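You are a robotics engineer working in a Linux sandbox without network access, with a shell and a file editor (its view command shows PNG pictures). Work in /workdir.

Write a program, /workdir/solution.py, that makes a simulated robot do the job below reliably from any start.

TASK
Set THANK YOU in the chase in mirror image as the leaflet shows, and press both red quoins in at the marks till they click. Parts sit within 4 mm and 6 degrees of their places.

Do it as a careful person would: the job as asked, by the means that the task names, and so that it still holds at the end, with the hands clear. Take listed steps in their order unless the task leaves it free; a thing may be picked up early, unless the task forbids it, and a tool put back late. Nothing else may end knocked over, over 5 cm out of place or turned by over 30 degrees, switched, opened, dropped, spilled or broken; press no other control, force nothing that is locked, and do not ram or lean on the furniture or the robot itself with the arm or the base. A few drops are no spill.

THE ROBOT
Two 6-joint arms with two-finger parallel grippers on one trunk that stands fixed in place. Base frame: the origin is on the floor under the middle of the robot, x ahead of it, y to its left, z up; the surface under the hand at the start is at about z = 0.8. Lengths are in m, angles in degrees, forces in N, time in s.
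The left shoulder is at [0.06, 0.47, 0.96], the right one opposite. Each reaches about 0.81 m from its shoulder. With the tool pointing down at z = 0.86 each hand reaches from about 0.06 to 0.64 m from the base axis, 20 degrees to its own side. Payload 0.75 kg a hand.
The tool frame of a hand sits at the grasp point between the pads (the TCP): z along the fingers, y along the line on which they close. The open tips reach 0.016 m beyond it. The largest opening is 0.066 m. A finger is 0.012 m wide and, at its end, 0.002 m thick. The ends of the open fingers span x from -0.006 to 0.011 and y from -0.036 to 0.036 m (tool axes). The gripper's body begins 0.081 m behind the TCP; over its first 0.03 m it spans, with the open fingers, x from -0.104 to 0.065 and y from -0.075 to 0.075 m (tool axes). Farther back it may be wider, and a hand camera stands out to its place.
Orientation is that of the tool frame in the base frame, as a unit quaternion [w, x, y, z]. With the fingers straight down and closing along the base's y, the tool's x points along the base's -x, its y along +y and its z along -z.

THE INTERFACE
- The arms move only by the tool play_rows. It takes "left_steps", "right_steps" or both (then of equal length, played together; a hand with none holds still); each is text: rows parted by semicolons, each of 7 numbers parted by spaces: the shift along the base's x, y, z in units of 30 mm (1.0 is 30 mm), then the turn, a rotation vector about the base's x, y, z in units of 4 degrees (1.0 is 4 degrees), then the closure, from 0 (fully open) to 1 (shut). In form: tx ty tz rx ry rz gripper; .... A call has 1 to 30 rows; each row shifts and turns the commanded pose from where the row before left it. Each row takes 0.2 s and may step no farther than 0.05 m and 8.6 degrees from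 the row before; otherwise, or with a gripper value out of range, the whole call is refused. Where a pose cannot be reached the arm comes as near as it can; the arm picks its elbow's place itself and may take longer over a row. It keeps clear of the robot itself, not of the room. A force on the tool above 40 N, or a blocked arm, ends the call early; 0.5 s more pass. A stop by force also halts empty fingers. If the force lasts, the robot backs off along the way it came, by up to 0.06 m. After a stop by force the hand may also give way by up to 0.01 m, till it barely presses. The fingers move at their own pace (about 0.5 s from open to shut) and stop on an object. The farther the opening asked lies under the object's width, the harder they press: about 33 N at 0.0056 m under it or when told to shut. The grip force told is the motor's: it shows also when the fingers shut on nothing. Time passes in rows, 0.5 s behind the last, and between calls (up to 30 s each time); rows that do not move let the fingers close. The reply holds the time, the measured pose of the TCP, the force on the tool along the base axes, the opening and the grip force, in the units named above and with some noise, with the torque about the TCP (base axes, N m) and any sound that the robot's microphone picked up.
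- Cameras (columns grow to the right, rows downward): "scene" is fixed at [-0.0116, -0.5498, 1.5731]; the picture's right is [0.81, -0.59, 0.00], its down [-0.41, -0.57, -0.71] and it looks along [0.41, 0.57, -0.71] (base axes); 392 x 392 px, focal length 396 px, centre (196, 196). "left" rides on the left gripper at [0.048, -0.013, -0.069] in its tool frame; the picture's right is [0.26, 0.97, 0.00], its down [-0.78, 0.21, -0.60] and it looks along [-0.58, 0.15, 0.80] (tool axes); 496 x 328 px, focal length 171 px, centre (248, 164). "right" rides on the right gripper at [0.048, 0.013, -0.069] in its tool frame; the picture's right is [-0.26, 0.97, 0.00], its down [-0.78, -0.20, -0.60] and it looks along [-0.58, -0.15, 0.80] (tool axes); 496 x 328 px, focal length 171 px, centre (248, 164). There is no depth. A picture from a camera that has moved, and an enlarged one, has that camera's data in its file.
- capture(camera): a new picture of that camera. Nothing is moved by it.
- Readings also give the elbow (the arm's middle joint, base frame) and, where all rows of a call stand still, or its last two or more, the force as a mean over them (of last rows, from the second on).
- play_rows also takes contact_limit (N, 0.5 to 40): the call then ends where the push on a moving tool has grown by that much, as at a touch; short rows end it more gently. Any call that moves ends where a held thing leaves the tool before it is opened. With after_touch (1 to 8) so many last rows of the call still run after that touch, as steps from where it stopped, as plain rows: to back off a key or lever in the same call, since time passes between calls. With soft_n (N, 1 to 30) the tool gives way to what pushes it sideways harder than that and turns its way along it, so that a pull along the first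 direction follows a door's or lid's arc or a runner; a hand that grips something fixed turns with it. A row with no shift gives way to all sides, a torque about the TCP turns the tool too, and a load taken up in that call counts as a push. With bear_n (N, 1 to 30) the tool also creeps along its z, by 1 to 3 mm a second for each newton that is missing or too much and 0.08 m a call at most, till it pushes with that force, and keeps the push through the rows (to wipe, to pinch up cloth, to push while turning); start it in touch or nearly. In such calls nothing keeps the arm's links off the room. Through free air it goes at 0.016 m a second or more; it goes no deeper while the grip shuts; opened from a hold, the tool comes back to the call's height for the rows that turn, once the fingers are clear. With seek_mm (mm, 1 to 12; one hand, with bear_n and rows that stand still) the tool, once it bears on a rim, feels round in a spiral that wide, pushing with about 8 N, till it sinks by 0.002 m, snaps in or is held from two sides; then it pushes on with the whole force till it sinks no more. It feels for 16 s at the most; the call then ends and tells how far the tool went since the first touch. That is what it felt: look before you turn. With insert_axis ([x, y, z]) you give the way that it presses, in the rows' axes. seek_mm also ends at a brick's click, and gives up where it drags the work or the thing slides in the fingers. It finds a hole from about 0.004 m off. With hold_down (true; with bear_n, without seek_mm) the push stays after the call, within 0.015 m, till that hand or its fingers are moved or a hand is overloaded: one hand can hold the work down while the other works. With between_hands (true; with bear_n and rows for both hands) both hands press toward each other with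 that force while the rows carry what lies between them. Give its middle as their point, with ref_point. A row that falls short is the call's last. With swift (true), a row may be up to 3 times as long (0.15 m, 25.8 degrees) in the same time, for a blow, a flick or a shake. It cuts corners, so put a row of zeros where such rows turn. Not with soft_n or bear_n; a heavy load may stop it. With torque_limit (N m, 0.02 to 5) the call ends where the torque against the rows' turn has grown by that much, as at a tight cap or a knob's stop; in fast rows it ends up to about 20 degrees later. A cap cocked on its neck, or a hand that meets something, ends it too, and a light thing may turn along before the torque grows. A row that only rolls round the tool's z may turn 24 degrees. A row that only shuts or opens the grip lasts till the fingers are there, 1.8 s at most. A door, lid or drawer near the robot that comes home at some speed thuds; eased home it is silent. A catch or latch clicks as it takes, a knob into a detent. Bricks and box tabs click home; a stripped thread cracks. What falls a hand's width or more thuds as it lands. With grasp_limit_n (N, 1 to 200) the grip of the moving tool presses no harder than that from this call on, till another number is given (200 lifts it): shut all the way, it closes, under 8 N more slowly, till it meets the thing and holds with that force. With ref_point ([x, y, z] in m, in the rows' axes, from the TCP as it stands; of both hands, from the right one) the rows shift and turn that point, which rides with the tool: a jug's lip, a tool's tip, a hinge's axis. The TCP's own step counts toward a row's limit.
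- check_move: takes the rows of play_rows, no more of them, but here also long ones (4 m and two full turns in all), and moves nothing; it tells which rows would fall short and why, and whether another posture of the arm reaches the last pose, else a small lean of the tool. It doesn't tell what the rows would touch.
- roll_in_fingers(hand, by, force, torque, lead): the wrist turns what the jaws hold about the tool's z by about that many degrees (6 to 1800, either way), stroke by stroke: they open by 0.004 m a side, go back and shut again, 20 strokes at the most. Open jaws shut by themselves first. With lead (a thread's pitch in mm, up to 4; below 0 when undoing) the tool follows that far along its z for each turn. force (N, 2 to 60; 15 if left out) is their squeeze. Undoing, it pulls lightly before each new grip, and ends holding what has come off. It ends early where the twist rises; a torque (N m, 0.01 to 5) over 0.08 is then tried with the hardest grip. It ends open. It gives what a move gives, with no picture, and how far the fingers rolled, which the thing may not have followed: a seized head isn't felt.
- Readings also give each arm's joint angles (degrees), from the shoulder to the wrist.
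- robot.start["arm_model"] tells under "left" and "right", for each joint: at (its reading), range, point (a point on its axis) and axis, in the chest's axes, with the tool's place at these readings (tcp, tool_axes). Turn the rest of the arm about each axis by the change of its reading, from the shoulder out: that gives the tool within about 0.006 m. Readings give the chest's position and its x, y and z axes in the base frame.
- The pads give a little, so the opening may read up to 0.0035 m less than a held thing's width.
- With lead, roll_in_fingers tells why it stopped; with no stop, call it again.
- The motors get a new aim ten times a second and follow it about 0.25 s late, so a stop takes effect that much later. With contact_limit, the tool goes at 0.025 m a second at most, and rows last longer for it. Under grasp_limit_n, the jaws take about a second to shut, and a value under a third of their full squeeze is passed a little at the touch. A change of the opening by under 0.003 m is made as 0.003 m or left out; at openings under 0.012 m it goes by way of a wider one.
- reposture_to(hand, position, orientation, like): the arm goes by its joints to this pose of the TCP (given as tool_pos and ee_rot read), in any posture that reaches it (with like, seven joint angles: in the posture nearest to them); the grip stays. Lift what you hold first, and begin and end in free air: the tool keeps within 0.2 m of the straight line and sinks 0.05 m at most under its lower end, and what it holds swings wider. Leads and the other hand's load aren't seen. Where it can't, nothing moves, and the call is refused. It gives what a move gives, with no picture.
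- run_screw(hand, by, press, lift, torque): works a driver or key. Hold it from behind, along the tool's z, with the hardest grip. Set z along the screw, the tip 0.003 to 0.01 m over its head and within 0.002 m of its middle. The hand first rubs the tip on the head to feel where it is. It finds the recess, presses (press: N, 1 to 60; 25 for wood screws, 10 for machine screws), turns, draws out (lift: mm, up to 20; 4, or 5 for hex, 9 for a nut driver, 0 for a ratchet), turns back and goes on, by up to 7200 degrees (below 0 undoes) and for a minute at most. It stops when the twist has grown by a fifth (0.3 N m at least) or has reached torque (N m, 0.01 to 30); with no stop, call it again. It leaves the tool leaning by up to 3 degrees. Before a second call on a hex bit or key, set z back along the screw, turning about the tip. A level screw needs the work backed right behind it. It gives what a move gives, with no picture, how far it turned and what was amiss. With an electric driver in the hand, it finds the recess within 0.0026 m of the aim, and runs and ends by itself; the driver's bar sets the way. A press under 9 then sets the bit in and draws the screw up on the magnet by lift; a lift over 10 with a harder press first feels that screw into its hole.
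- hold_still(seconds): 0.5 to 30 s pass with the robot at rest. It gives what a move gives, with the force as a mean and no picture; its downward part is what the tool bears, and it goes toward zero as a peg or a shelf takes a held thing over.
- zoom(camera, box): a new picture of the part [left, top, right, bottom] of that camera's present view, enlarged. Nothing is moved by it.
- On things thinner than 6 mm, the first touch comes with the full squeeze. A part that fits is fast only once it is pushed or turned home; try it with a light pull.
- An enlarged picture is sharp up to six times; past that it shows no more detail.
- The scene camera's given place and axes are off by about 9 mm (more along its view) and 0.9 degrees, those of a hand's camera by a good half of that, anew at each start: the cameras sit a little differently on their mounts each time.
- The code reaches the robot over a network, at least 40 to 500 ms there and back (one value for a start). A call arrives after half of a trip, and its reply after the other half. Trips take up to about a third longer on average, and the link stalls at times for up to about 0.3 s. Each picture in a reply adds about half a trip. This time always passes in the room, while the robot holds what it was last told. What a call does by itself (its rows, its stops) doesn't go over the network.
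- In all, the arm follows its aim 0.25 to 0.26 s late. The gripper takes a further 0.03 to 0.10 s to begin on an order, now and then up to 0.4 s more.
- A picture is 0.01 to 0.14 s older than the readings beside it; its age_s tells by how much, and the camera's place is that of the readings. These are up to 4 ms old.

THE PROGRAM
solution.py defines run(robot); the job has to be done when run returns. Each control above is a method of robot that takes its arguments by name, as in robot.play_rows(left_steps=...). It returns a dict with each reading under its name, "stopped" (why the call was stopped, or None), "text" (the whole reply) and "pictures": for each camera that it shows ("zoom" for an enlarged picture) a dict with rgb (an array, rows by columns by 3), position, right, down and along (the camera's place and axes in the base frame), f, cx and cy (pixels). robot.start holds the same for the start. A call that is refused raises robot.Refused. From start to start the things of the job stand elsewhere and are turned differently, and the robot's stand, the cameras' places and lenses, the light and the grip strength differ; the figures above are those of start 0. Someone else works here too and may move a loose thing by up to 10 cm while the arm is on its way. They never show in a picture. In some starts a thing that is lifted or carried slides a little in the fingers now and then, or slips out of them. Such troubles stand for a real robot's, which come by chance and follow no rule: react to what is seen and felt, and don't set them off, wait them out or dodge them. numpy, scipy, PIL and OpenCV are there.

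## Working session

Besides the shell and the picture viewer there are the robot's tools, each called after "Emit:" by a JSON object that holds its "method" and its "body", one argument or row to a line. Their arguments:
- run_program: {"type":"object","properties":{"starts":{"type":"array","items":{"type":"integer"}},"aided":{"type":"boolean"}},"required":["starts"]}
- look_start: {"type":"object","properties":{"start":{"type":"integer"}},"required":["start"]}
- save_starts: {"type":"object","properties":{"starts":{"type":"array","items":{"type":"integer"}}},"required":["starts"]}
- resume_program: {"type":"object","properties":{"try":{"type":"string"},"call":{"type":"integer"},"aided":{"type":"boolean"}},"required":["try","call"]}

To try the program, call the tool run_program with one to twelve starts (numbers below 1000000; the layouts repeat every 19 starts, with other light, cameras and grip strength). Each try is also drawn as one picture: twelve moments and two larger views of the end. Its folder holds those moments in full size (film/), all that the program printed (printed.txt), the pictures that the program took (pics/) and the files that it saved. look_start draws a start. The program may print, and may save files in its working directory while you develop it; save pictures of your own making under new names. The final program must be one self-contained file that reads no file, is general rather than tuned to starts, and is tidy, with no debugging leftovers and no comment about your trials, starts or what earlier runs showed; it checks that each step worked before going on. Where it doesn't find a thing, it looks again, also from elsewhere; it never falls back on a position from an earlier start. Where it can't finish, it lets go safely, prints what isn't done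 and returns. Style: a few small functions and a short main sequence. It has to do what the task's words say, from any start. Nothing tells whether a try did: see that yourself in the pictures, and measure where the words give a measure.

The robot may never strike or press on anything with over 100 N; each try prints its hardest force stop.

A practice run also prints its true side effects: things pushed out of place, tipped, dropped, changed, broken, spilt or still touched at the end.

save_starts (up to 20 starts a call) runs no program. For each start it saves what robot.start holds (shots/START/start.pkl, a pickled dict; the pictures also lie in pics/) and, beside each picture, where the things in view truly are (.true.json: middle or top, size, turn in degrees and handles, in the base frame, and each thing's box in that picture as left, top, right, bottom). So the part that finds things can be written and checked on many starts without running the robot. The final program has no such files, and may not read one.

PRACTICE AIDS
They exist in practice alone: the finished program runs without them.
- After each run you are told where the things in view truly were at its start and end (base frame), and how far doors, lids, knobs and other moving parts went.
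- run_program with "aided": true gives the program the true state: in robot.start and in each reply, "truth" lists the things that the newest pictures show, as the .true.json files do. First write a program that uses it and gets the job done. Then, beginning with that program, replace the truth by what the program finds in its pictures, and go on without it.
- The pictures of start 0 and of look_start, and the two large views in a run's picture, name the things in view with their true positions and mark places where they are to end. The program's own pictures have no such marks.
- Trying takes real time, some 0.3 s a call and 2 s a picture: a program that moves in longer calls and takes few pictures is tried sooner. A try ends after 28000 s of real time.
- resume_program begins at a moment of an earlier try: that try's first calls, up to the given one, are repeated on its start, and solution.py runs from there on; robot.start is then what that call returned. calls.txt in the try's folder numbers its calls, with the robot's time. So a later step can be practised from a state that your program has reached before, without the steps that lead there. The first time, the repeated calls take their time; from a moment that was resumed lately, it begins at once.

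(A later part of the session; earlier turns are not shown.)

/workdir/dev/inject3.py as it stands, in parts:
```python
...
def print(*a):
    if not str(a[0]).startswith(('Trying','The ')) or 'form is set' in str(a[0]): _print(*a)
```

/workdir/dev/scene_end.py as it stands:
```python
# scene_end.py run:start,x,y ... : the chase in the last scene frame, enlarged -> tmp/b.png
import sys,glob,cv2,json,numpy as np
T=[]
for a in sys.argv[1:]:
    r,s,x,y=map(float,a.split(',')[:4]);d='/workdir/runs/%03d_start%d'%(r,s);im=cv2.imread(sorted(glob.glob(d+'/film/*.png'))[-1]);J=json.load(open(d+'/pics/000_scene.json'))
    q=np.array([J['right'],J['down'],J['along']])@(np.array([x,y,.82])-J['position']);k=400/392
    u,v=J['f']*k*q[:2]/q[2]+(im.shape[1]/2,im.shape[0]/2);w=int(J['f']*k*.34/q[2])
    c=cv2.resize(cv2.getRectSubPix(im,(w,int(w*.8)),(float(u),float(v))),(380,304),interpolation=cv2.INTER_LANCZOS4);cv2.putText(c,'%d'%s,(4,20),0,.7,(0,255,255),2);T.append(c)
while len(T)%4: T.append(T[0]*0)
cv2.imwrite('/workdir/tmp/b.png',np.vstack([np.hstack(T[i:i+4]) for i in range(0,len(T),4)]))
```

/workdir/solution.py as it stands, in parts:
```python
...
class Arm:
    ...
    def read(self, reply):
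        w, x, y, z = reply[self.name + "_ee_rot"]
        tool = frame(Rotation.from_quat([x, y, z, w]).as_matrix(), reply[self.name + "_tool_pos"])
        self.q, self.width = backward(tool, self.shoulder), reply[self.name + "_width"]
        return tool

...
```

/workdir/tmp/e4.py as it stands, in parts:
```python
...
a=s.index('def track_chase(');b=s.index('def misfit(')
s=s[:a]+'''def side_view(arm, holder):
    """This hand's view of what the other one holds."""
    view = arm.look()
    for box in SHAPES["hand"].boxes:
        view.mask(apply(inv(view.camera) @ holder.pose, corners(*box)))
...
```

Emit:
{"method": "run_program", "body": {
  "starts": [364,366,368,373,374,375]
}}

```text
start 364: the program ran to its end; ended at 1042 s after 467 calls; force stops 0; side effects: none; picture: runs/052_start364/film.png
truly, at the start (base frame, m): printing chase middle [0.388, 0.068, 0.809], turned -91.0 degrees; letter t block middle [0.496, 0.455, 0.819], turned 169.0 degrees; letter h block middle [0.497, 0.394, 0.816], turned 160.0 degrees; letter a block middle [0.378, 0.533, 0.817], turned 58.0 degrees; letter n block middle [0.456, 0.512, 0.82], turned -19.0 degrees; letter k block middle [0.455, 0.336, 0.82], turned -139.0 degrees; heart block middle [0.324, 0.219, 0.82], turned -119.0 degrees; letter y block middle [0.266, 0.328, 0.817], turned -71.0 degrees; letter o block middle [0.38, 0.292, 0.82], turned -64.0 degrees; letter u block middle [0.377, 0.377, 0.82], turned 77.0 degrees; heart block middle [0.358, 0.474, 0.82], turned -75.0 degrees; long side stick middle [0.283, -0.144, 0.817], turned -92.0 degrees; long side stick middle [0.367, -0.273, 0.817], turned -5.0 degrees; diamond border middle [0.377, -0.154, 0.82], turned -5.0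 degrees; diamond border middle [0.36, -0.353, 0.82], turned -5.0 degrees; pale spacer stick middle [0.38, -0.114, 0.817], turned -5.0 degrees
truly, at the end (base frame, m): printing chase middle [0.39, 0.07, 0.809], turned -91.0 degrees; letter t block middle [0.426, 0.016, 0.82], turned -91.0 degrees; letter h block middle [0.427, 0.042, 0.82], turned 89.0 degrees; letter a block middle [0.428, 0.069, 0.82], turned -91.0 degrees; letter n block middle [0.428, 0.096, 0.82], turned -91.0 degrees; letter k block middle [0.429, 0.123, 0.82], turned -91.0 degrees; heart block middle [0.382, 0.017, 0.82], turned -91.0 degrees; letter y block middle [0.383, 0.043, 0.82], turned -91.0 degrees; letter o block middle [0.384, 0.071, 0.82], turned -91.0 degrees; letter u block middle [0.384, 0.098, 0.82], turned -91.0 degrees; heart block middle [0.385, 0.124, 0.82], turned -91.0 degrees; long side stick middle [0.392, 0.143, 0.817], turned -1.0 degrees; long side stick middle [0.388, -0.004, 0.817], turned 179.0 degrees; diamond border middle [0.35, 0.071, 0.82], turned -91.0 degrees; diamond border middle [0.461, 0.068, 0.82], turned -91.0 degrees; pale spacer stick middle [0.362, 0.071, 0.817], turned 89.0 degrees
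Trying again: the left arm was stopped.
The form is set and both quoins have clicked.

start 366: the program ran to its end; ended at 1683 s after 661 calls; force stops 0; side effects: none; picture: runs/052_start366/film.png
truly, at the start (base frame, m): printing chase middle [0.417, 0.099, 0.809], turned -89.0 degrees; letter t block middle [0.46, 0.526, 0.82], turned 8.0 degrees; letter h block middle [0.421, 0.458, 0.82], turned -82.0 degrees; letter a block middle [0.379, 0.523, 0.82], turned -127.0 degrees; letter n block middle [0.471, 0.382, 0.82], turned -164.0 degrees; letter k block middle [0.476, 0.328, 0.82], turned -15.0 degrees; heart block middle [0.3, 0.504, 0.813], turned 86.0 degrees; letter y block middle [0.329, 0.347, 0.82], turned 135.0 degrees; letter o block middle [0.42, 0.579, 0.817], turned -13.0 degrees; letter u block middle [0.377, 0.599, 0.813], turned -107.0 degrees; heart block middle [0.353, 0.238, 0.816], turned -48.0 degrees; long side stick middle [0.427, -0.041, 0.817], turned -1.0 degrees; long side stick middle [0.424, -0.241, 0.817], turned -1.0 degrees; diamond border middle [0.303, -0.156, 0.806], turned -85.0 degrees; diamond border middle [0.391, -0.31, 0.82], turned 175.0 degrees; pale spacer stick middle [0.416, -0.126, 0.817], turned 48.0 degrees
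truly, at the end (base frame, m): printing chase middle [0.415, 0.106, 0.809], turned -93.0 degrees; letter t block middle [0.449, 0.051, 0.82], turned -93.0 degrees; letter h block middle [0.451, 0.077, 0.82], turned -93.0 degrees; letter a block middle [0.452, 0.104, 0.82], turned -93.0 degrees; letter n block middle [0.454, 0.131, 0.82], turned -93.0 degrees; letter k block middle [0.455, 0.158, 0.82], turned -93.0 degrees; heart block middle [0.411, 0.16, 0.82], turned -93.0 degrees; letter y block middle [0.407, 0.08, 0.82], turned -93.0 degrees; letter o block middle [0.408, 0.107, 0.82], turned -93.0 degrees; letter u block middle [0.41, 0.134, 0.82], turned -93.0 degrees; heart block middle [0.406, 0.054, 0.82], turned -93.0 degrees; long side stick middle [0.419, 0.179, 0.817], turned -3.0 degrees; long side stick middle [0.411, 0.033, 0.817], turned 177.0 degrees; diamond border middle [0.375, 0.108, 0.82], turned 87.0 degrees; diamond border middle [0.486, 0.103, 0.82], turned 87.0 degrees; pale spacer stick middle [0.386, 0.108, 0.817], turned 87.0 degrees
Trying again: the left arm was stopped on its way.
The quoin part has slipped from the fingers.
Trying again: the quoin does not snap.
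The form is set and both quoins have clicked.

start 368: the program ran to its end; ended at 1407 s after 547 calls; force stops 0; side effects: none; picture: runs/052_start368/film.png
truly, at the start (base frame, m): printing chase middle [0.534, 0.01, 0.809], turned -89.0 degrees; letter t block middle [0.509, 0.244, 0.82], turned 8.0 degrees; letter h block middle [0.445, 0.4, 0.82], turned -27.0 degrees; letter a block middle [0.623, 0.334, 0.82], turned -118.0 degrees; letter n block middle [0.43, 0.263, 0.82], turned -74.0 degrees; letter k block middle [0.527, 0.429, 0.82], turned -90.0 degrees; heart block middle [0.45, 0.145, 0.817], turned -156.0 degrees; letter y block middle [0.645, 0.189, 0.815], turned -7.0 degrees; letter o block middle [0.53, 0.179, 0.82], turned -156.0 degrees; letter u block middle [0.529, 0.32, 0.82], turned -45.0 degrees; heart block middle [0.529, 0.473, 0.82], turned -1.0 degrees; long side stick middle [0.522, -0.127, 0.817], turned 2.0 degrees; long side stick middle [0.527, -0.327, 0.817], turned 2.0 degrees; diamond border middle [0.524, -0.207, 0.82], turned 2.0 degrees; diamond border middle [0.529, -0.407, 0.82], turned 2.0 degrees; pale spacer stick middle [0.641, -0.227, 0.809], turned -92.0 degrees
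truly, at the end (base frame, m): printing chase middle [0.537, 0.011, 0.809], turned -89.0 degrees; letter t block middle [0.576, -0.042, 0.82], turned -89.0 degrees; letter h block middle [0.575, -0.016, 0.82], turned 91.0 degrees; letter a block middle [0.575, 0.011, 0.82], turned -89.0 degrees; letter n block middle [0.574, 0.038, 0.82], turned 91.0 degrees; letter k block middle [0.574, 0.066, 0.82], turned -89.0 degrees; heart block middle [0.532, -0.042, 0.82], turned -89.0 degrees; letter y block middle [0.531, -0.015, 0.82], turned -89.0 degrees; letter o block middle [0.531, 0.012, 0.82], turned 91.0 degrees; letter u block middle [0.53, 0.038, 0.82], turned -89.0 degrees; heart block middle [0.53, 0.064, 0.82], turned -89.0 degrees; long side stick middle [0.536, 0.085, 0.817], turned 1.0 degrees; long side stick middle [0.538, -0.062, 0.817], turned -179.0 degrees; diamond border middle [0.608, 0.012, 0.82], turned 91.0 degrees; diamond border middle [0.497, 0.011, 0.82], turned -89.0 degrees; pale spacer stick middle [0.509, 0.012, 0.817], turned -89.0 degrees
Trying again: the side part is not where it was.
The form is set and both quoins have clicked.

start 373: the program ran to its end; ended at 1419 s after 567 calls; force stops 0; side effects: none; picture: runs/052_start373/film.png
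truly, at the start (base frame, m): printing chase middle [0.546, 0.014, 0.809], turned -92.0 degrees; letter t block middle [0.453, 0.22, 0.82], turned 130.0 degrees; letter h block middle [0.443, 0.385, 0.82], turned 111.0 degrees; letter a block middle [0.535, 0.149, 0.82], turned 69.0 degrees; letter n block middle [0.508, 0.305, 0.82], turned -109.0 degrees; letter k block middle [0.622, 0.315, 0.82], turned -112.0 degrees; heart block middle [0.564, 0.307, 0.82], turned 33.0 degrees; letter y block middle [0.647, 0.466, 0.816], turned -73.0 degrees; letter o block middle [0.512, 0.459, 0.82], turned -94.0 degrees; letter u block middle [0.447, 0.332, 0.82], turned 129.0 degrees; heart block middle [0.587, 0.146, 0.82], turned 11.0 degrees; long side stick middle [0.539, -0.162, 0.817], turned 1.0 degrees; long side stick middle [0.442, -0.36, 0.817], turned 97.0 degrees; diamond border middle [0.539, -0.242, 0.82], turned 1.0 degrees; diamond border middle [0.541, -0.442, 0.82], turned 1.0 degrees; pale spacer stick middle [0.539, -0.202, 0.817], turned 1.0 degrees
truly, at the end (base frame, m): printing chase middle [0.548, 0.015, 0.809], turned -91.0 degrees; letter t block middle [0.585, -0.039, 0.82], turned -91.0 degrees; letter h block middle [0.585, -0.013, 0.82], turned -91.0 degrees; letter a block middle [0.586, 0.014, 0.82], turned -91.0 degrees; letter n block middle [0.587, 0.042, 0.82], turned 89.0 degrees; letter k block middle [0.587, 0.069, 0.82], turned -91.0 degrees; heart block middle [0.541, -0.037, 0.82], turned -91.0 degrees; letter y block middle [0.541, -0.01, 0.82], turned -91.0 degrees; letter o block middle [0.542, 0.017, 0.82], turned -91.0 degrees; letter u block middle [0.543, 0.044, 0.82], turned -91.0 degrees; heart block middle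 [0.543, 0.07, 0.82], turned -91.0 degrees; long side stick middle [0.55, 0.089, 0.817], turned 179.0 degrees; long side stick middle [0.547, -0.058, 0.817], turned 179.0 degrees; diamond border middle [0.619, 0.015, 0.82], turned 89.0 degrees; diamond border middle [0.509, 0.017, 0.82], turned -91.0 degrees; pale spacer stick middle [0.608, 0.015, 0.817], turned 89.0 degrees
Trying again: the border part did not go in.
Trying again: the border part did not go in.
Trying again: the border part did not go in.
Trying again: the quoin part did not go in.
The form is set and both quoins have clicked.

start 374: the program ran to its end; ended at 1290 s after 508 calls; force stops 0; side effects: none; picture: runs/052_start374/film.png
truly, at the start (base frame, m): printing chase middle [0.525, 0.025, 0.809], turned -94.0 degrees; letter t block middle [0.527, 0.274, 0.82], turned -90.0 degrees; letter h block middle [0.418, 0.415, 0.818], turned 112.0 degrees; letter a block middle [0.64, 0.323, 0.817], turned 58.0 degrees; letter n block middle [0.412, 0.187, 0.816], turned -92.0 degrees; letter k block middle [0.492, 0.467, 0.82], turned 172.0 degrees; heart block middle [0.645, 0.396, 0.814], turned -169.0 degrees; letter y block middle [0.416, 0.281, 0.818], turned -69.0 degrees; letter o block middle [0.499, 0.338, 0.82], turned -46.0 degrees; letter u block middle [0.556, 0.368, 0.82], turned 33.0 degrees; heart block middle [0.478, 0.28, 0.82], turned -22.0 degrees; long side stick middle [0.462, -0.095, 0.806], turned -173.0 degrees; long side stick middle [0.515, -0.334, 0.817], turned 0.0 degrees; diamond border middle [0.514, -0.214, 0.82], turned 0.0 degrees; diamond border middle [0.515, -0.414, 0.82], turned 0.0 degrees; pale spacer stick middle [0.514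, -0.174, 0.817], turned 0.0 degrees
truly, at the end (base frame, m): printing chase middle [0.528, 0.028, 0.809], turned -94.0 degrees; letter t block middle [0.562, -0.028, 0.82], turned -94.0 degrees; letter h block middle [0.564, -0.002, 0.82], turned -94.0 degrees; letter a block middle [0.565, 0.025, 0.82], turned -94.0 degrees; letter n block middle [0.567, 0.052, 0.82], turned 86.0 degrees; letter k block middle [0.569, 0.079, 0.82], turned -94.0 degrees; heart block middle [0.526, 0.082, 0.82], turned -94.0 degrees; letter y block middle [0.52, 0.002, 0.82], turned -94.0 degrees; letter o block middle [0.522, 0.03, 0.82], turned 86.0 degrees; letter u block middle [0.524, 0.056, 0.82], turned -94.0 degrees; heart block middle [0.518, -0.024, 0.82], turned -94.0 degrees; long side stick middle [0.533, 0.101, 0.817], turned -4.0 degrees; long side stick middle [0.523, -0.046, 0.817], turned 176.0 degrees; diamond border middle [0.599, 0.023, 0.82], turned 86.0 degrees; diamond border middle [0.488, 0.032, 0.82], turned -94.0 degrees; pale spacer stick middle [0.544, 0.027, 0.817], turned 86.0 degrees
The form is set and both quoins have clicked.

start 375: the program ran to its end; ended at 1395 s after 633 calls; force stops 0; side effects: none; picture: runs/052_start375/film.png
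truly, at the start (base frame, m): printing chase middle [0.506, 0.035, 0.809], turned -91.0 degrees; letter t block middle [0.398, 0.239, 0.812], turned -173.0 degrees; letter h block middle [0.413, 0.403, 0.812], turned 179.0 degrees; letter a block middle [0.642, 0.406, 0.817], turned -86.0 degrees; letter k block middle [0.621, 0.463, 0.82], turned -40.0 degrees; heart block middle [0.521, 0.2, 0.82], turned -85.0 degrees; letter y block middle [0.449, 0.498, 0.813], turned -78.0 degrees; letter o block middle [0.583, 0.219, 0.82], turned -29.0 degrees; letter u block middle [0.482, 0.369, 0.82], turned -157.0 degrees; heart block middle [0.475, 0.297, 0.82], turned 96.0 degrees; long side stick middle [0.57, -0.121, 0.817], turned 162.0 degrees; long side stick middle [0.53, -0.33, 0.817], turned 0.0 degrees; diamond border middle [0.53, -0.21, 0.82], turned 0.0 degrees; diamond border middle [0.548, -0.458, 0.806], turned -15.0 degrees; pale spacer stick middle [0.53, -0.17, 0.817], turned 0.0 degrees; pale spacer stick middle [0.397, -0.226, 0.809], turned -103.0 degrees
truly, at the end (base frame, m): printing chase middle [0.509, 0.036, 0.809], turned -90.0 degrees; letter t block middle [0.547, -0.016, 0.82], turned -90.0 degrees; letter h block middle [0.547, 0.009, 0.82], turned -90.0 degrees; letter a block middle [0.547, 0.036, 0.82], turned -90.0 degrees; letter n block middle [0.547, 0.064, 0.82], turned 90.0 degrees; letter k block middle [0.547, 0.09, 0.82], turned -90.0 degrees; heart block middle [0.503, -0.017, 0.82], turned -90.0 degrees; letter y block middle [0.503, 0.011, 0.82], turned -90.0 degrees; letter o block middle [0.503, 0.038, 0.82], turned -90.0 degrees; letter u block middle [0.503, 0.064, 0.82], turned -90.0 degrees; heart block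 middle [0.503, 0.09, 0.82], turned -90.0 degrees; long side stick middle [0.509, 0.11, 0.817], turned 0.0 degrees; long side stick middle [0.509, -0.037, 0.817], turned 0.0 degrees; diamond border middle [0.58, 0.036, 0.82], turned 90.0 degrees; diamond border middle [0.47, 0.037, 0.82], turned -90.0 degrees; pale spacer stick middle [0.569, 0.037, 0.817], turned 90.0 degrees
Trying again: the right arm was stopped.
The spacer part has slipped from the fingers.
Trying again: the left arm was stopped.
The quoin part has slipped from the fingers.
The form is set and both quoins have clicked.
```

```bash
cd /workdir; python3 dev/scene_end.py 51,361,.433,.124 51,362,.51,.006 51,363,.416,.07 51,365,.546,.017 51,367,.472,.171 51,369,.462,.008 52,364,.39,.07 52,366,.415,.106 52,368,.537,.011 52,373,.548,.015 52,374,.528,.028 52,375,.509,.036; ls runs/052_start366 runs/052_start366/pics | head -20; ls runs/052_start366/pics | tail -6; grep -c snap runs/05[12]_start*/calls.txt
```

```text
runs/052_start366:
calls.txt
film
film.png
pics
printed.txt
solution.py

runs/052_start366/pics:
000_left.json
000_left.png
000_right.json
000_right.png
000_scene.json
000_scene.png
004_left.json
004_left.png
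006_left.json
006_left.png
009_left.json
714_left.json
714_left.png
716_left.json
716_left.png
719_left.json
719_left.png
runs/051_start361/calls.txt:0
runs/051_start362/calls.txt:0
runs/051_start363/calls.txt:0
runs/051_start365/calls.txt:0
runs/051_start367/calls.txt:0
runs/051_start369/calls.txt:0
runs/052_start364/calls.txt:0
runs/052_start366/calls.txt:0
runs/052_start368/calls.txt:0
runs/052_start373/calls.txt:0
runs/052_start374/calls.txt:0
runs/052_start375/calls.txt:0
```

View /workdir/tmp/b.png

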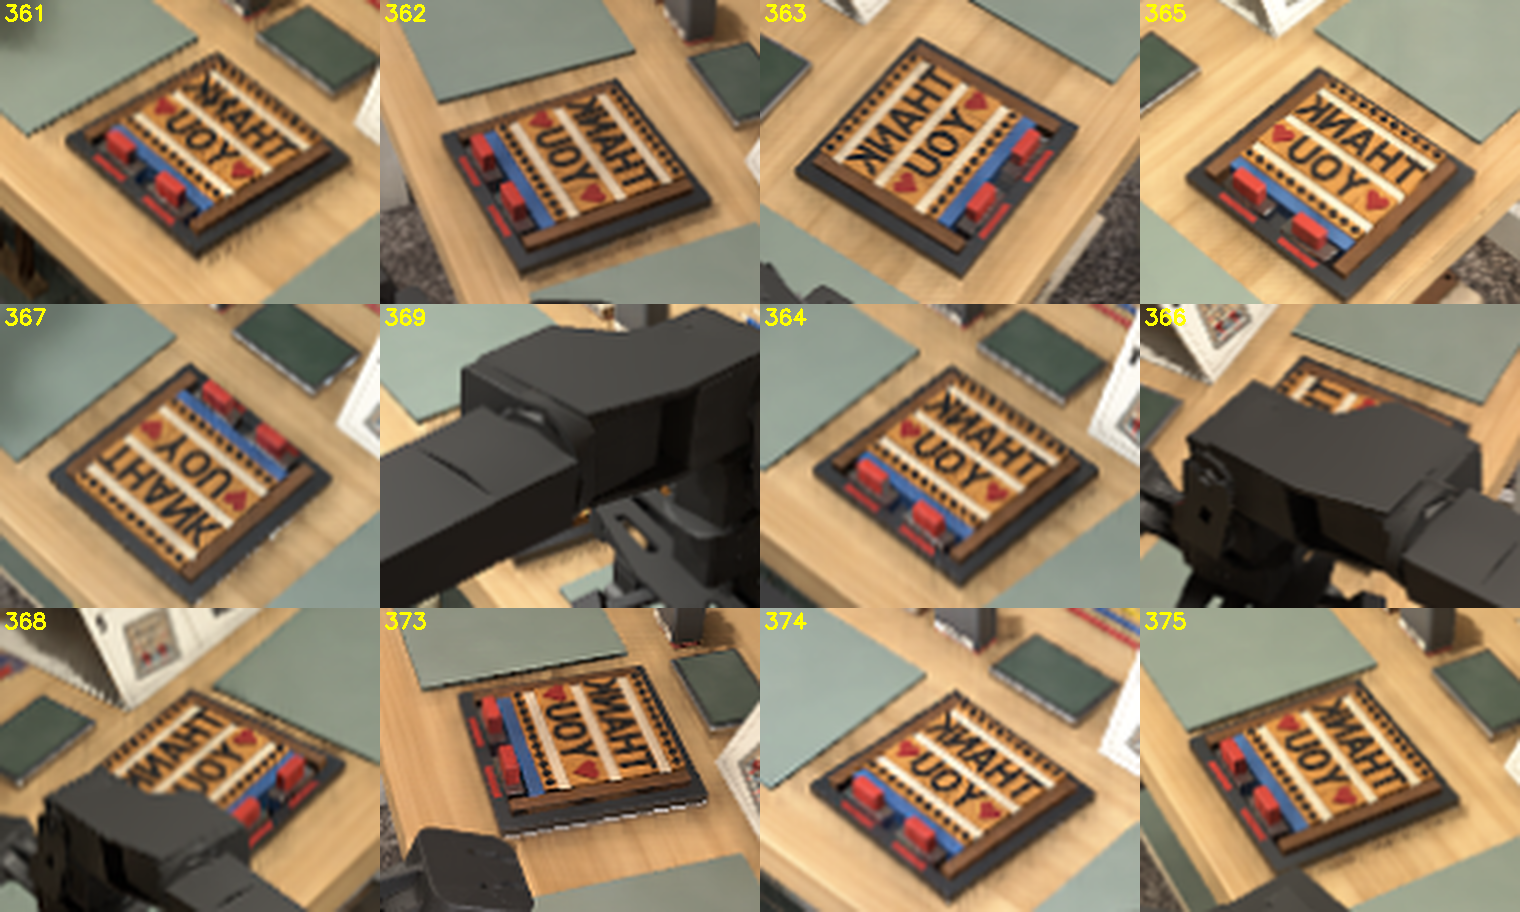

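```bash
cd /workdir && python3 - <<'E'
import glob,cv2,numpy as np
rows=[]
for d in ['runs/051_start369','runs/052_start366','runs/052_start368']:
    fs=sorted(glob.glob(d+'/pics/*_left.png'))[-3:]
    rows.append(np.hstack([cv2.resize(cv2.imread(f),(496,328)) for f in fs]))
cv2.imwrite('tmp/a.png',np.vstack(rows))
E
```

```text
(no output)
```

View /workdir/tmp/a.png

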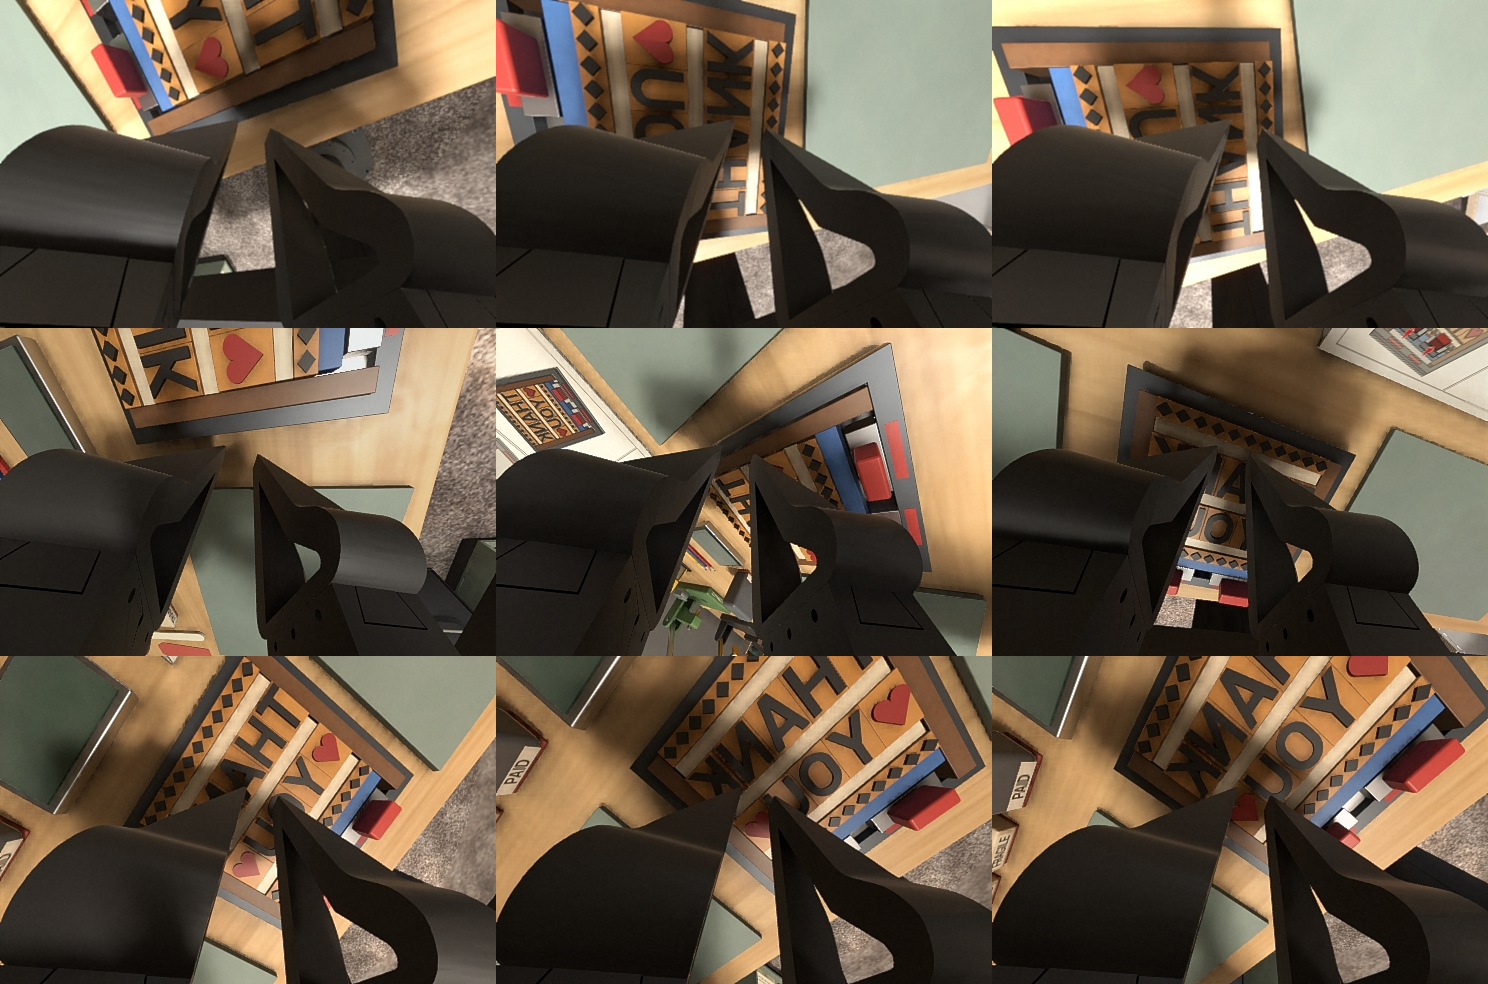

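Emit:
{"method": "run_program", "body": {
  "starts": [370,371,372,376,377,378]
}}

```text
start 370: the program ran to its end; ended at 1264 s after 490 calls; force stops 0; side effects: none; picture: runs/053_start370/film.png
truly, at the start (base frame, m): printing chase middle [0.401, 0.016, 0.809], turned -94.0 degrees; letter t block middle [0.407, 0.247, 0.82], turned 1.0 degrees; letter h block middle [0.321, 0.154, 0.817], turned -117.0 degrees; letter a block middle [0.519, 0.366, 0.82], turned 0.0 degrees; letter n block middle [0.312, 0.478, 0.816], turned 172.0 degrees; letter k block middle [0.499, 0.442, 0.82], turned -45.0 degrees; heart block middle [0.401, 0.369, 0.82], turned 104.0 degrees; letter y block middle [0.324, 0.361, 0.82], turned -84.0 degrees; letter o block middle [0.321, 0.242, 0.82], turned -42.0 degrees; letter u block middle [0.405, 0.186, 0.82], turned 38.0 degrees; heart block middle [0.35, 0.309, 0.82], turned -76.0 degrees; long side stick middle [0.432, -0.144, 0.817], turned -30.0 degrees; long side stick middle [0.43, -0.33, 0.817], turned 0.0 degrees; diamond border middle [0.43, -0.21, 0.82], turned 0.0 degrees; diamond border middle [0.469, -0.405, 0.82], turned -9.0 degrees; pale spacer stick middle [0.313, -0.184, 0.805], turned 93.0 degrees
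truly, at the end (base frame, m): printing chase middle [0.404, 0.018, 0.809], turned -95.0 degrees; letter t block middle [0.437, -0.039, 0.82], turned -95.0 degrees; letter h block middle [0.439, -0.013, 0.82], turned -95.0 degrees; letter a block middle [0.442, 0.014, 0.82], turned -95.0 degrees; letter n block middle [0.444, 0.041, 0.82], turned -95.0 degrees; letter k block middle [0.446, 0.068, 0.82], turned -95.0 degrees; heart block middle [0.394, -0.035, 0.82], turned -95.0 degrees; letter y block middle [0.396, -0.008, 0.82], turned -95.0 degrees; letter o block middle [0.398, 0.019, 0.82], turned -95.0 degrees; letter u block middle [0.4, 0.045, 0.82], turned -95.0 degrees; heart block middle [0.402, 0.072, 0.82], turned -95.0 degrees; long side stick middle [0.398, -0.055, 0.817], turned 176.0 degrees; long side stick middle [0.41, 0.091, 0.817], turned 175.0 degrees; diamond border middle [0.475, 0.012, 0.82], turned 85.0 degrees; diamond border middle [0.365, 0.022, 0.82], turned 85.0 degrees; pale spacer stick middle [0.376, 0.021, 0.817], turned -95.0 degrees
The form is set and both quoins have clicked.

start 371: the program ran to its end; ended at 1046 s after 465 calls; force stops 0; side effects: none; picture: runs/053_start371/film.png
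truly, at the start (base frame, m): printing chase middle [0.406, 0.025, 0.809], turned -89.0 degrees; letter t block middle [0.388, 0.478, 0.817], turned -9.0 degrees; letter h block middle [0.385, 0.408, 0.82], turned 54.0 degrees; letter a block middle [0.442, 0.456, 0.82], turned -7.0 degrees; letter n block middle [0.33, 0.156, 0.82], turned 24.0 degrees; letter k block middle [0.326, 0.483, 0.816], turned 126.0 degrees; heart block middle [0.524, 0.241, 0.82], turned 43.0 degrees; letter y block middle [0.349, 0.319, 0.82], turned -14.0 degrees; letter o block middle [0.443, 0.208, 0.82], turned 5.0 degrees; letter u block middle [0.48, 0.336, 0.82], turned 117.0 degrees; heart block middle [0.365, 0.239, 0.82], turned 143.0 degrees; long side stick middle [0.424, -0.143, 0.817], turned 1.0 degrees; long side stick middle [0.426, -0.342, 0.817], turned 1.0 degrees; diamond border middle [0.425, -0.223, 0.82], turned 1.0 degrees; diamond border middle [0.427, -0.422, 0.82], turned 1.0 degrees; pale spacer stick middle [0.424, -0.183, 0.817], turned 1.0 degrees
truly, at the end (base frame, m): printing chase middle [0.407, 0.026, 0.809], turned -90.0 degrees; letter t block middle [0.445, -0.027, 0.82], turned -90.0 degrees; letter h block middle [0.445, -0.002, 0.82], turned 90.0 degrees; letter a block middle [0.445, 0.025, 0.82], turned -90.0 degrees; letter n block middle [0.445, 0.053, 0.82], turned -90.0 degrees; letter k block middle [0.445, 0.08, 0.82], turned -90.0 degrees; heart block middle [0.401, -0.027, 0.82], turned -90.0 degrees; letter y block middle [0.401, 0.0, 0.82], turned -90.0 degrees; letter o block middle [0.401, 0.028, 0.82], turned -90.0 degrees; letter u block middle [0.401, 0.054, 0.82], turned -90.0 degrees; heart block middle [0.401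, 0.08, 0.82], turned -90.0 degrees; long side stick middle [0.408, 0.1, 0.817], turned 0.0 degrees; long side stick middle [0.408, -0.047, 0.817], turned -180.0 degrees; diamond border middle [0.479, 0.027, 0.82], turned 90.0 degrees; diamond border middle [0.368, 0.027, 0.82], turned 90.0 degrees; pale spacer stick middle [0.379, 0.027, 0.817], turned -90.0 degrees
The form is set and both quoins have clicked.

start 372: the program ran to its end; ended at 1202 s after 511 calls; force stops 0; side effects: none; picture: runs/053_start372/film.png
truly, at the start (base frame, m): printing chase middle [0.489, 0.119, 0.809], turned -89.0 degrees; letter t block middle [0.524, 0.336, 0.82], turned 128.0 degrees; letter h block middle [0.444, 0.562, 0.82], turned 61.0 degrees; letter a block middle [0.649, 0.435, 0.815], turned 177.0 degrees; letter n block middle [0.416, 0.256, 0.816], turned -174.0 degrees; letter k block middle [0.641, 0.522, 0.819], turned 18.0 degrees; heart block middle [0.457, 0.354, 0.82], turned -66.0 degrees; letter y block middle [0.43, 0.464, 0.82], turned -160.0 degrees; letter o block middle [0.545, 0.24, 0.817], turned 4.0 degrees; letter u block middle [0.485, 0.424, 0.82], turned -150.0 degrees; heart block middle [0.539, 0.422, 0.82], turned 95.0 degrees; long side stick middle [0.53, -0.03, 0.817], turned 0.0 degrees; long side stick middle [0.595, -0.32, 0.817], turned -112.0 degrees; diamond border middle [0.486, -0.108, 0.82], turned -173.0 degrees; diamond border middle [0.507, -0.316, 0.82], turned -78.0 degrees; pale spacer stick middle [0.53, -0.07, 0.817], turned 0.0 degrees
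truly, at the end (base frame, m): printing chase middle [0.493, 0.121, 0.809], turned -88.0 degrees; letter t block middle [0.532, 0.068, 0.82], turned -88.0 degrees; letter h block middle [0.531, 0.094, 0.82], turned 92.0 degrees; letter a block middle [0.53, 0.121, 0.82], turned -88.0 degrees; letter n block middle [0.53, 0.149, 0.82], turned -88.0 degrees; letter k block middle [0.529, 0.176, 0.82], turned -88.0 degrees; heart block middle [0.488, 0.068, 0.82], turned -88.0 degrees; letter y block middle [0.487, 0.095, 0.82], turned -88.0 degrees; letter o block middle [0.486, 0.122, 0.82], turned -88.0 degrees; letter u block middle [0.486, 0.148, 0.82], turned -88.0 degrees; heart block middle [0.485, 0.174, 0.82], turned -88.0 degrees; long side stick middle [0.491, 0.194, 0.817], turned 2.0 degrees; long side stick middle [0.495, 0.047, 0.817], turned 2.0 degrees; diamond border middle [0.453, 0.121, 0.82], turned -88.0 degrees; diamond border middle [0.564, 0.123, 0.82], turned -88.0 degrees; pale spacer stick middle [0.552, 0.122, 0.817], turned -88.0 degrees
The form is set and both quoins have clicked.

start 376: the program ran to its end; ended at 1213 s after 514 calls; force stops 0; side effects: none; picture: runs/053_start376/film.png
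truly, at the start (base frame, m): printing chase middle [0.427, -0.039, 0.809], turned -96.0 degrees; letter t block middle [0.361, 0.319, 0.82], turned 146.0 degrees; letter h block middle [0.336, 0.387, 0.82], turned 121.0 degrees; letter a block middle [0.422, 0.111, 0.82], turned -162.0 degrees; letter n block middle [0.371, 0.255, 0.82], turned 113.0 degrees; letter k block middle [0.362, 0.089, 0.817], turned 107.0 degrees; heart block middle [0.562, 0.18, 0.813], turned -164.0 degrees; letter y block middle [0.39, 0.386, 0.82], turned 168.0 degrees; letter o block middle [0.418, 0.195, 0.82], turned 3.0 degrees; heart block middle [0.49, 0.249, 0.82], turned 71.0 degrees; long side stick middle [0.415, -0.181, 0.817], turned 2.0 degrees; long side stick middle [0.423, -0.38, 0.817], turned 2.0 degrees; diamond border middle [0.418, -0.261, 0.82], turned 2.0 degrees; diamond border middle [0.453, -0.463, 0.82], turned -1.0 degrees; pale spacer stick middle [0.417, -0.221, 0.817], turned 2.0 degrees; pale spacer stick middle [0.422, -0.341, 0.817], turned 2.0 degrees
truly, at the end (base frame, m): printing chase middle [0.427, -0.038, 0.809], turned -96.0 degrees; letter t block middle [0.46, -0.095, 0.82], turned -96.0 degrees; letter h block middle [0.462, -0.07, 0.82], turned -96.0 degrees; letter a block middle [0.465, -0.042, 0.82], turned -96.0 degrees; letter n block middle [0.468, -0.015, 0.82], turned -96.0 degrees; letter k block middle [0.471, 0.012, 0.82], turned -96.0 degrees; heart block middle [0.427, 0.016, 0.82], turned -96.0 degrees; letter y block middle [0.419, -0.063, 0.82], turned -96.0 degrees; letter o block middle [0.421, -0.036, 0.82], turned 84.0 degrees; letter u block middle [0.424, -0.01, 0.82], turned -96.0 degrees; heart block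 middle [0.416, -0.091, 0.82], turned -96.0 degrees; long side stick middle [0.42, -0.111, 0.817], turned 174.0 degrees; long side stick middle [0.435, 0.035, 0.817], turned 174.0 degrees; diamond border middle [0.498, -0.045, 0.82], turned -96.0 degrees; diamond border middle [0.388, -0.034, 0.82], turned 84.0 degrees; pale spacer stick middle [0.487, -0.043, 0.817], turned -96.0 degrees
Trying again: the heart part is not where it was.
The form is set and both quoins have clicked.

start 377: the program ran to its end; ended at 1114 s after 490 calls; force stops 0; side effects: none; picture: runs/053_start377/film.png
truly, at the start (base frame, m): printing chase middle [0.439, 0.051, 0.809], turned -90.0 degrees; letter t block middle [0.452, 0.376, 0.82], turned 38.0 degrees; letter h block middle [0.41, 0.288, 0.82], turned 150.0 degrees; letter a block middle [0.588, 0.229, 0.812], turned 154.0 degrees; letter n block middle [0.404, 0.204, 0.817], turned 126.0 degrees; letter k block middle [0.455, 0.516, 0.82], turned -46.0 degrees; heart block middle [0.463, 0.451, 0.82], turned -36.0 degrees; letter y block middle [0.484, 0.222, 0.82], turned -40.0 degrees; letter o block middle [0.529, 0.39, 0.82], turned -34.0 degrees; letter u block middle [0.395, 0.529, 0.82], turned 82.0 degrees; heart block middle [0.391, 0.353, 0.82], turned 163.0 degrees; long side stick middle [0.5, -0.11, 0.817], turned -174.0 degrees; long side stick middle [0.484, -0.306, 0.817], turned 4.0 degrees; diamond border middle [0.475, -0.187, 0.82], turned 4.0 degrees; diamond border middle [0.489, -0.386, 0.82], turned 4.0 degrees; pale spacer stick middle [0.381, -0.161, 0.817], turned -90.0 degrees
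truly, at the end (base frame, m): printing chase middle [0.44, 0.051, 0.809], turned -91.0 degrees; letter t block middle [0.477, -0.002, 0.82], turned -91.0 degrees; letter h block middle [0.478, 0.023, 0.82], turned -91.0 degrees; letter a block middle [0.478, 0.05, 0.82], turned -91.0 degrees; letter n block middle [0.479, 0.078, 0.82], turned 89.0 degrees; letter k block middle [0.479, 0.105, 0.82], turned -91.0 degrees; heart block middle [0.435, 0.105, 0.82], turned -91.0 degrees; letter y block middle [0.434, 0.025, 0.82], turned -91.0 degrees; letter o block middle [0.434, 0.053, 0.82], turned 89.0 degrees; letter u block middle [0.435, 0.079, 0.82], turned -91.0 degrees; heart block middle [0.433, -0.002, 0.82], turned -91.0 degrees; long side stick middle [0.442, 0.125, 0.817], turned 179.0 degrees; long side stick middle [0.44, -0.022, 0.817], turned 179.0 degrees; diamond border middle [0.512, 0.051, 0.82], turned 89.0 degrees; diamond border middle [0.401, 0.053, 0.82], turned -91.0 degrees; pale spacer stick middle [0.5, 0.051, 0.817], turned -91.0 degrees
The form is set and both quoins have clicked.

start 378: the program ran to its end; ended at 1461 s after 589 calls; force stops 0; side effects: none; picture: runs/053_start378/film.png
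truly, at the start (base frame, m): printing chase middle [0.564, 0.025, 0.809], turned -90.0 degrees; letter t block middle [0.512, 0.374, 0.82], turned 101.0 degrees; letter h block middle [0.461, 0.451, 0.816], turned 3.0 degrees; letter a block middle [0.669, 0.355, 0.82], turned 147.0 degrees; letter n block middle [0.523, 0.454, 0.82], turned -132.0 degrees; letter k block middle [0.694, 0.47, 0.812], turned -169.0 degrees; heart block middle [0.473, 0.308, 0.82], turned -105.0 degrees; letter y block middle [0.622, 0.278, 0.82], turned -33.0 degrees; letter o block middle [0.563, 0.164, 0.82], turned 90.0 degrees; letter u block middle [0.58, 0.369, 0.82], turned -145.0 degrees; heart block middle [0.468, 0.216, 0.82], turned -67.0 degrees; long side stick middle [0.588, -0.147, 0.817], turned -2.0 degrees; long side stick middle [0.581, -0.347, 0.817], turned -2.0 degrees; diamond border middle [0.449, -0.274, 0.806], turned 96.0 degrees; diamond border middle [0.539, -0.44, 0.82], turned 174.0 degrees; pale spacer stick middle [0.586, -0.187, 0.817], turned -2.0 degrees
truly, at the end (base frame, m): printing chase middle [0.582, 0.036, 0.809], turned -89.0 degrees; letter t block middle [0.621, -0.017, 0.82], turned -89.0 degrees; letter h block middle [0.62, 0.008, 0.82], turned 91.0 degrees; letter a block middle [0.619, 0.036, 0.82], turned -89.0 degrees; letter n block middle [0.619, 0.064, 0.82], turned -89.0 degrees; letter k block middle [0.618, 0.091, 0.82], turned -89.0 degrees; heart block middle [0.577, -0.017, 0.82], turned -89.0 degrees; letter y block middle [0.576, 0.01, 0.82], turned -89.0 degrees; letter o block middle [0.575, 0.037, 0.82], turned 91.0 degrees; letter u block middle [0.575, 0.063, 0.82], turned -89.0 degrees; heart block middle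 [0.574, 0.089, 0.82], turned -89.0 degrees; long side stick middle [0.58, 0.109, 0.817], turned -179.0 degrees; long side stick middle [0.583, -0.038, 0.817], turned -179.0 degrees; diamond border middle [0.653, 0.037, 0.82], turned -89.0 degrees; diamond border middle [0.542, 0.035, 0.82], turned -89.0 degrees; pale spacer stick middle [0.641, 0.037, 0.817], turned 91.0 degrees
Trying again: the chase is not where it was.
The form is set and both quoins have clicked.
```

```bash
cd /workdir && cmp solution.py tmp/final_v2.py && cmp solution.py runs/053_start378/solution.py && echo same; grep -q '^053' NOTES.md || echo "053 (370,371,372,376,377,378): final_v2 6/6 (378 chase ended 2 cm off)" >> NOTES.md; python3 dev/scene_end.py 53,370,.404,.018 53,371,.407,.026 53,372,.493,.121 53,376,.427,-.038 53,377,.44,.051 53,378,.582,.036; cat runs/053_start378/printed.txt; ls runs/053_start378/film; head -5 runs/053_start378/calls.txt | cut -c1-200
```

```text
same
Trying again: the chase is not where it was.
The form is set and both quoins have clicked.
00_0s.png
01_41s.png
02_89s.png
03_176s.png
04_253s.png
05_356s.png
06_446s.png
07_628s.png
08_866s.png
09_1072s.png
10_1260s.png
11_1461s.png
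1 2.9 s play_rows
2 5.2 s play_rows
3 5.4 s capture
4 8.6 s play_rows
5 8.8 s capture
```

View /workdir/tmp/b.png

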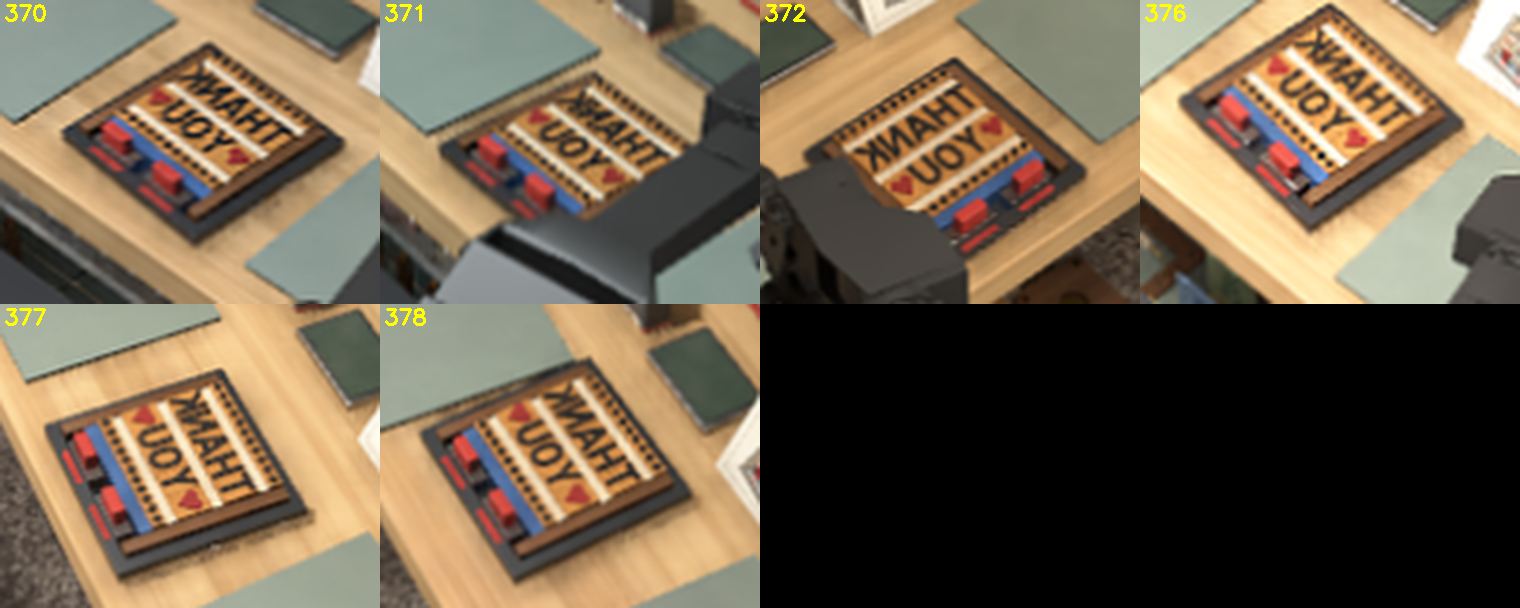

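View /workdir/runs/053_start378/film.png

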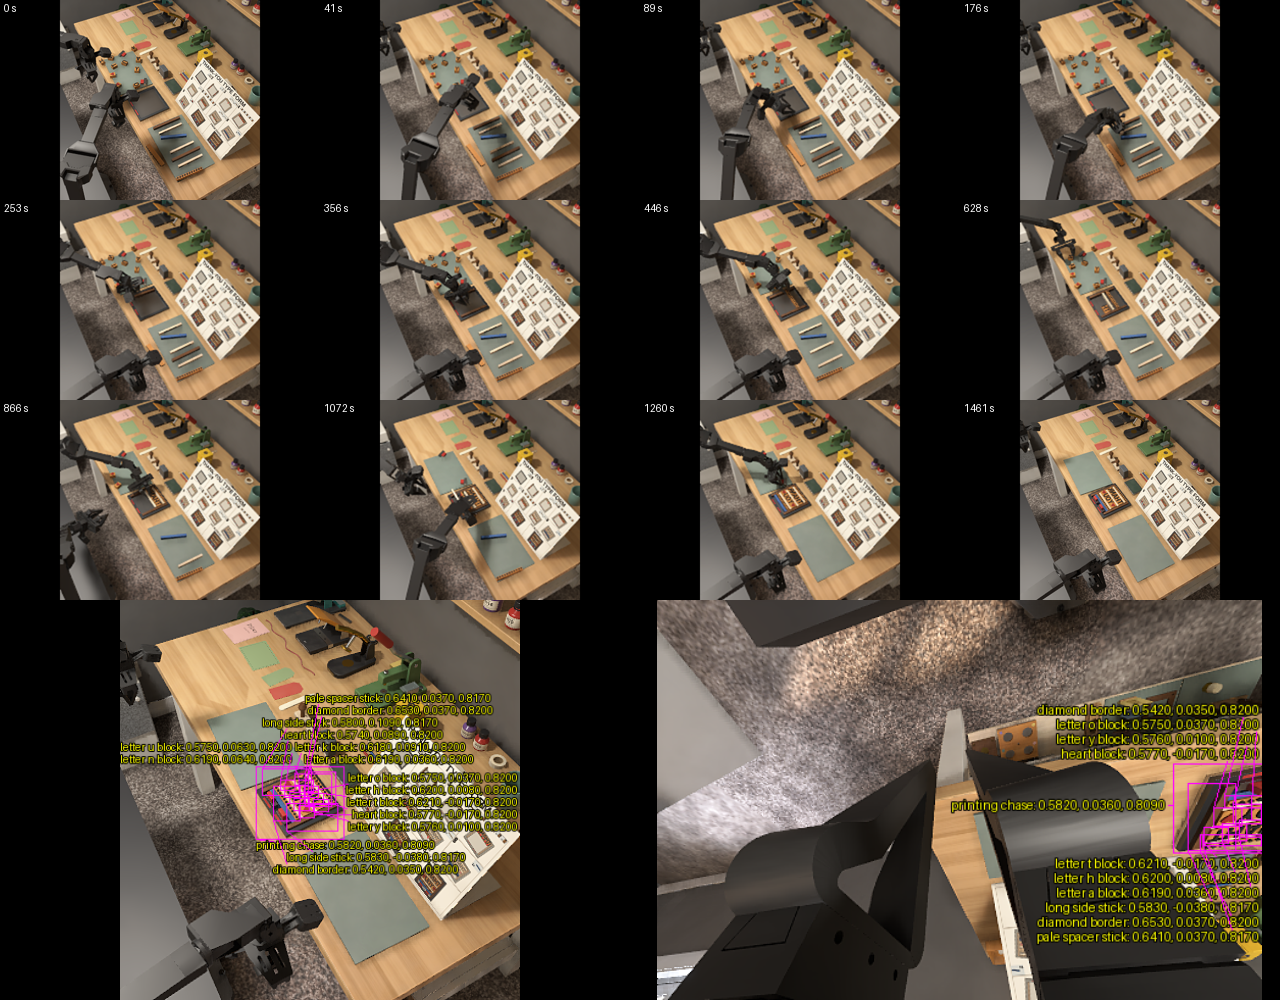

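```bash
cd /workdir && head -30 solution.py; echo ...; grep -nE 'note\(|record\(|snapshot|truth|open\(|pickle|imwrite|imread|traceback|DEV|sleep' solution.py; echo "--- comments mentioning runs:"; grep -niE '#.*(trial|run [0-9]|start [0-9]|debug|todo|earlier)' solution.py; python3 -m pyflakes solution.py 2>&1 | head; python3 - <<'E'
import ast,collections
src=open('solution.py').read(); t=ast.parse(src)
used=collections.Counter(n.id for n in ast.walk(t) if isinstance(n,ast.Name) and isinstance(n.ctx,ast.Load))+collections.Counter(n.attr for n in ast.walk(t) if isinstance(n,ast.Attribute))
defs=[n for n in ast.walk(t) if isinstance(n,(ast.FunctionDef,ast.ClassDef))]
print('unused defs:',[n.name for n in defs if not used[n.name] and not n.name.startswith('__')])
imps=[(a.asname or a.name).split('.')[0] for n in t.body if isinstance(n,(ast.Import,ast.ImportFrom)) for a in n.names]
print('unused imports:',[i for i in imps if not used[i]])
consts=[x.id for n in t.body if isinstance(n,ast.Assign) for tg in n.targets for x in ast.walk(tg) if isinstance(x,ast.Name)]
print('unused consts:',[c for c in consts if not used[c]])
print('longest:',sorted([(n.end_lineno-n.lineno+1,n.name) for n in defs if isinstance(n,ast.FunctionDef)])[-5:])
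E
```

```text
"""Sets THANK YOU in the chase, in mirror image and in the leaflet's order, and locks the form with the two quoins.

The hand cameras and the joints are calibrated on the chase, and the parts are found by matching their shapes to
pictures. Each part is then taken, turned upright where need be, set and inspected. Ways of doing a step are compared
by a price that grows with the arm's strain and with the risk of touching something. See run() at the end.
"""
import collections
import copy
import functools
import itertools

import cv2
import numpy as np
from numpy.linalg import inv, norm
from scipy.optimize import linear_sum_assignment
from scipy.spatial import ConvexHull
from scipy.spatial.transform import Rotation
from scipy.special import expit

MM, DEG = 1e-3, np.pi / 180
TABLE, MAT = 0.8, 0.808
RNG = np.random.default_rng(0)


# ---------------------------------------------------------------- poses

def frame(R=np.eye(3), p=(0, 0, 0)):
    """Pose(s) from rotation matrices and positions."""
    R, p = np.asarray(R), np.asarray(p)
    M = np.zeros(np.broadcast_shapes(R.shape[:-2], p.shape[:-1]) + (4, 4))
...
--- comments mentioning runs:
python3.13: No module named pyflakes
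unused defs: ['run']
unused imports: []
unused consts: []
longest: [(23, 'set_prices'), (24, 'insert'), (26, 'advance'), (26, 'face'), (27, 'pass_plan')]
```

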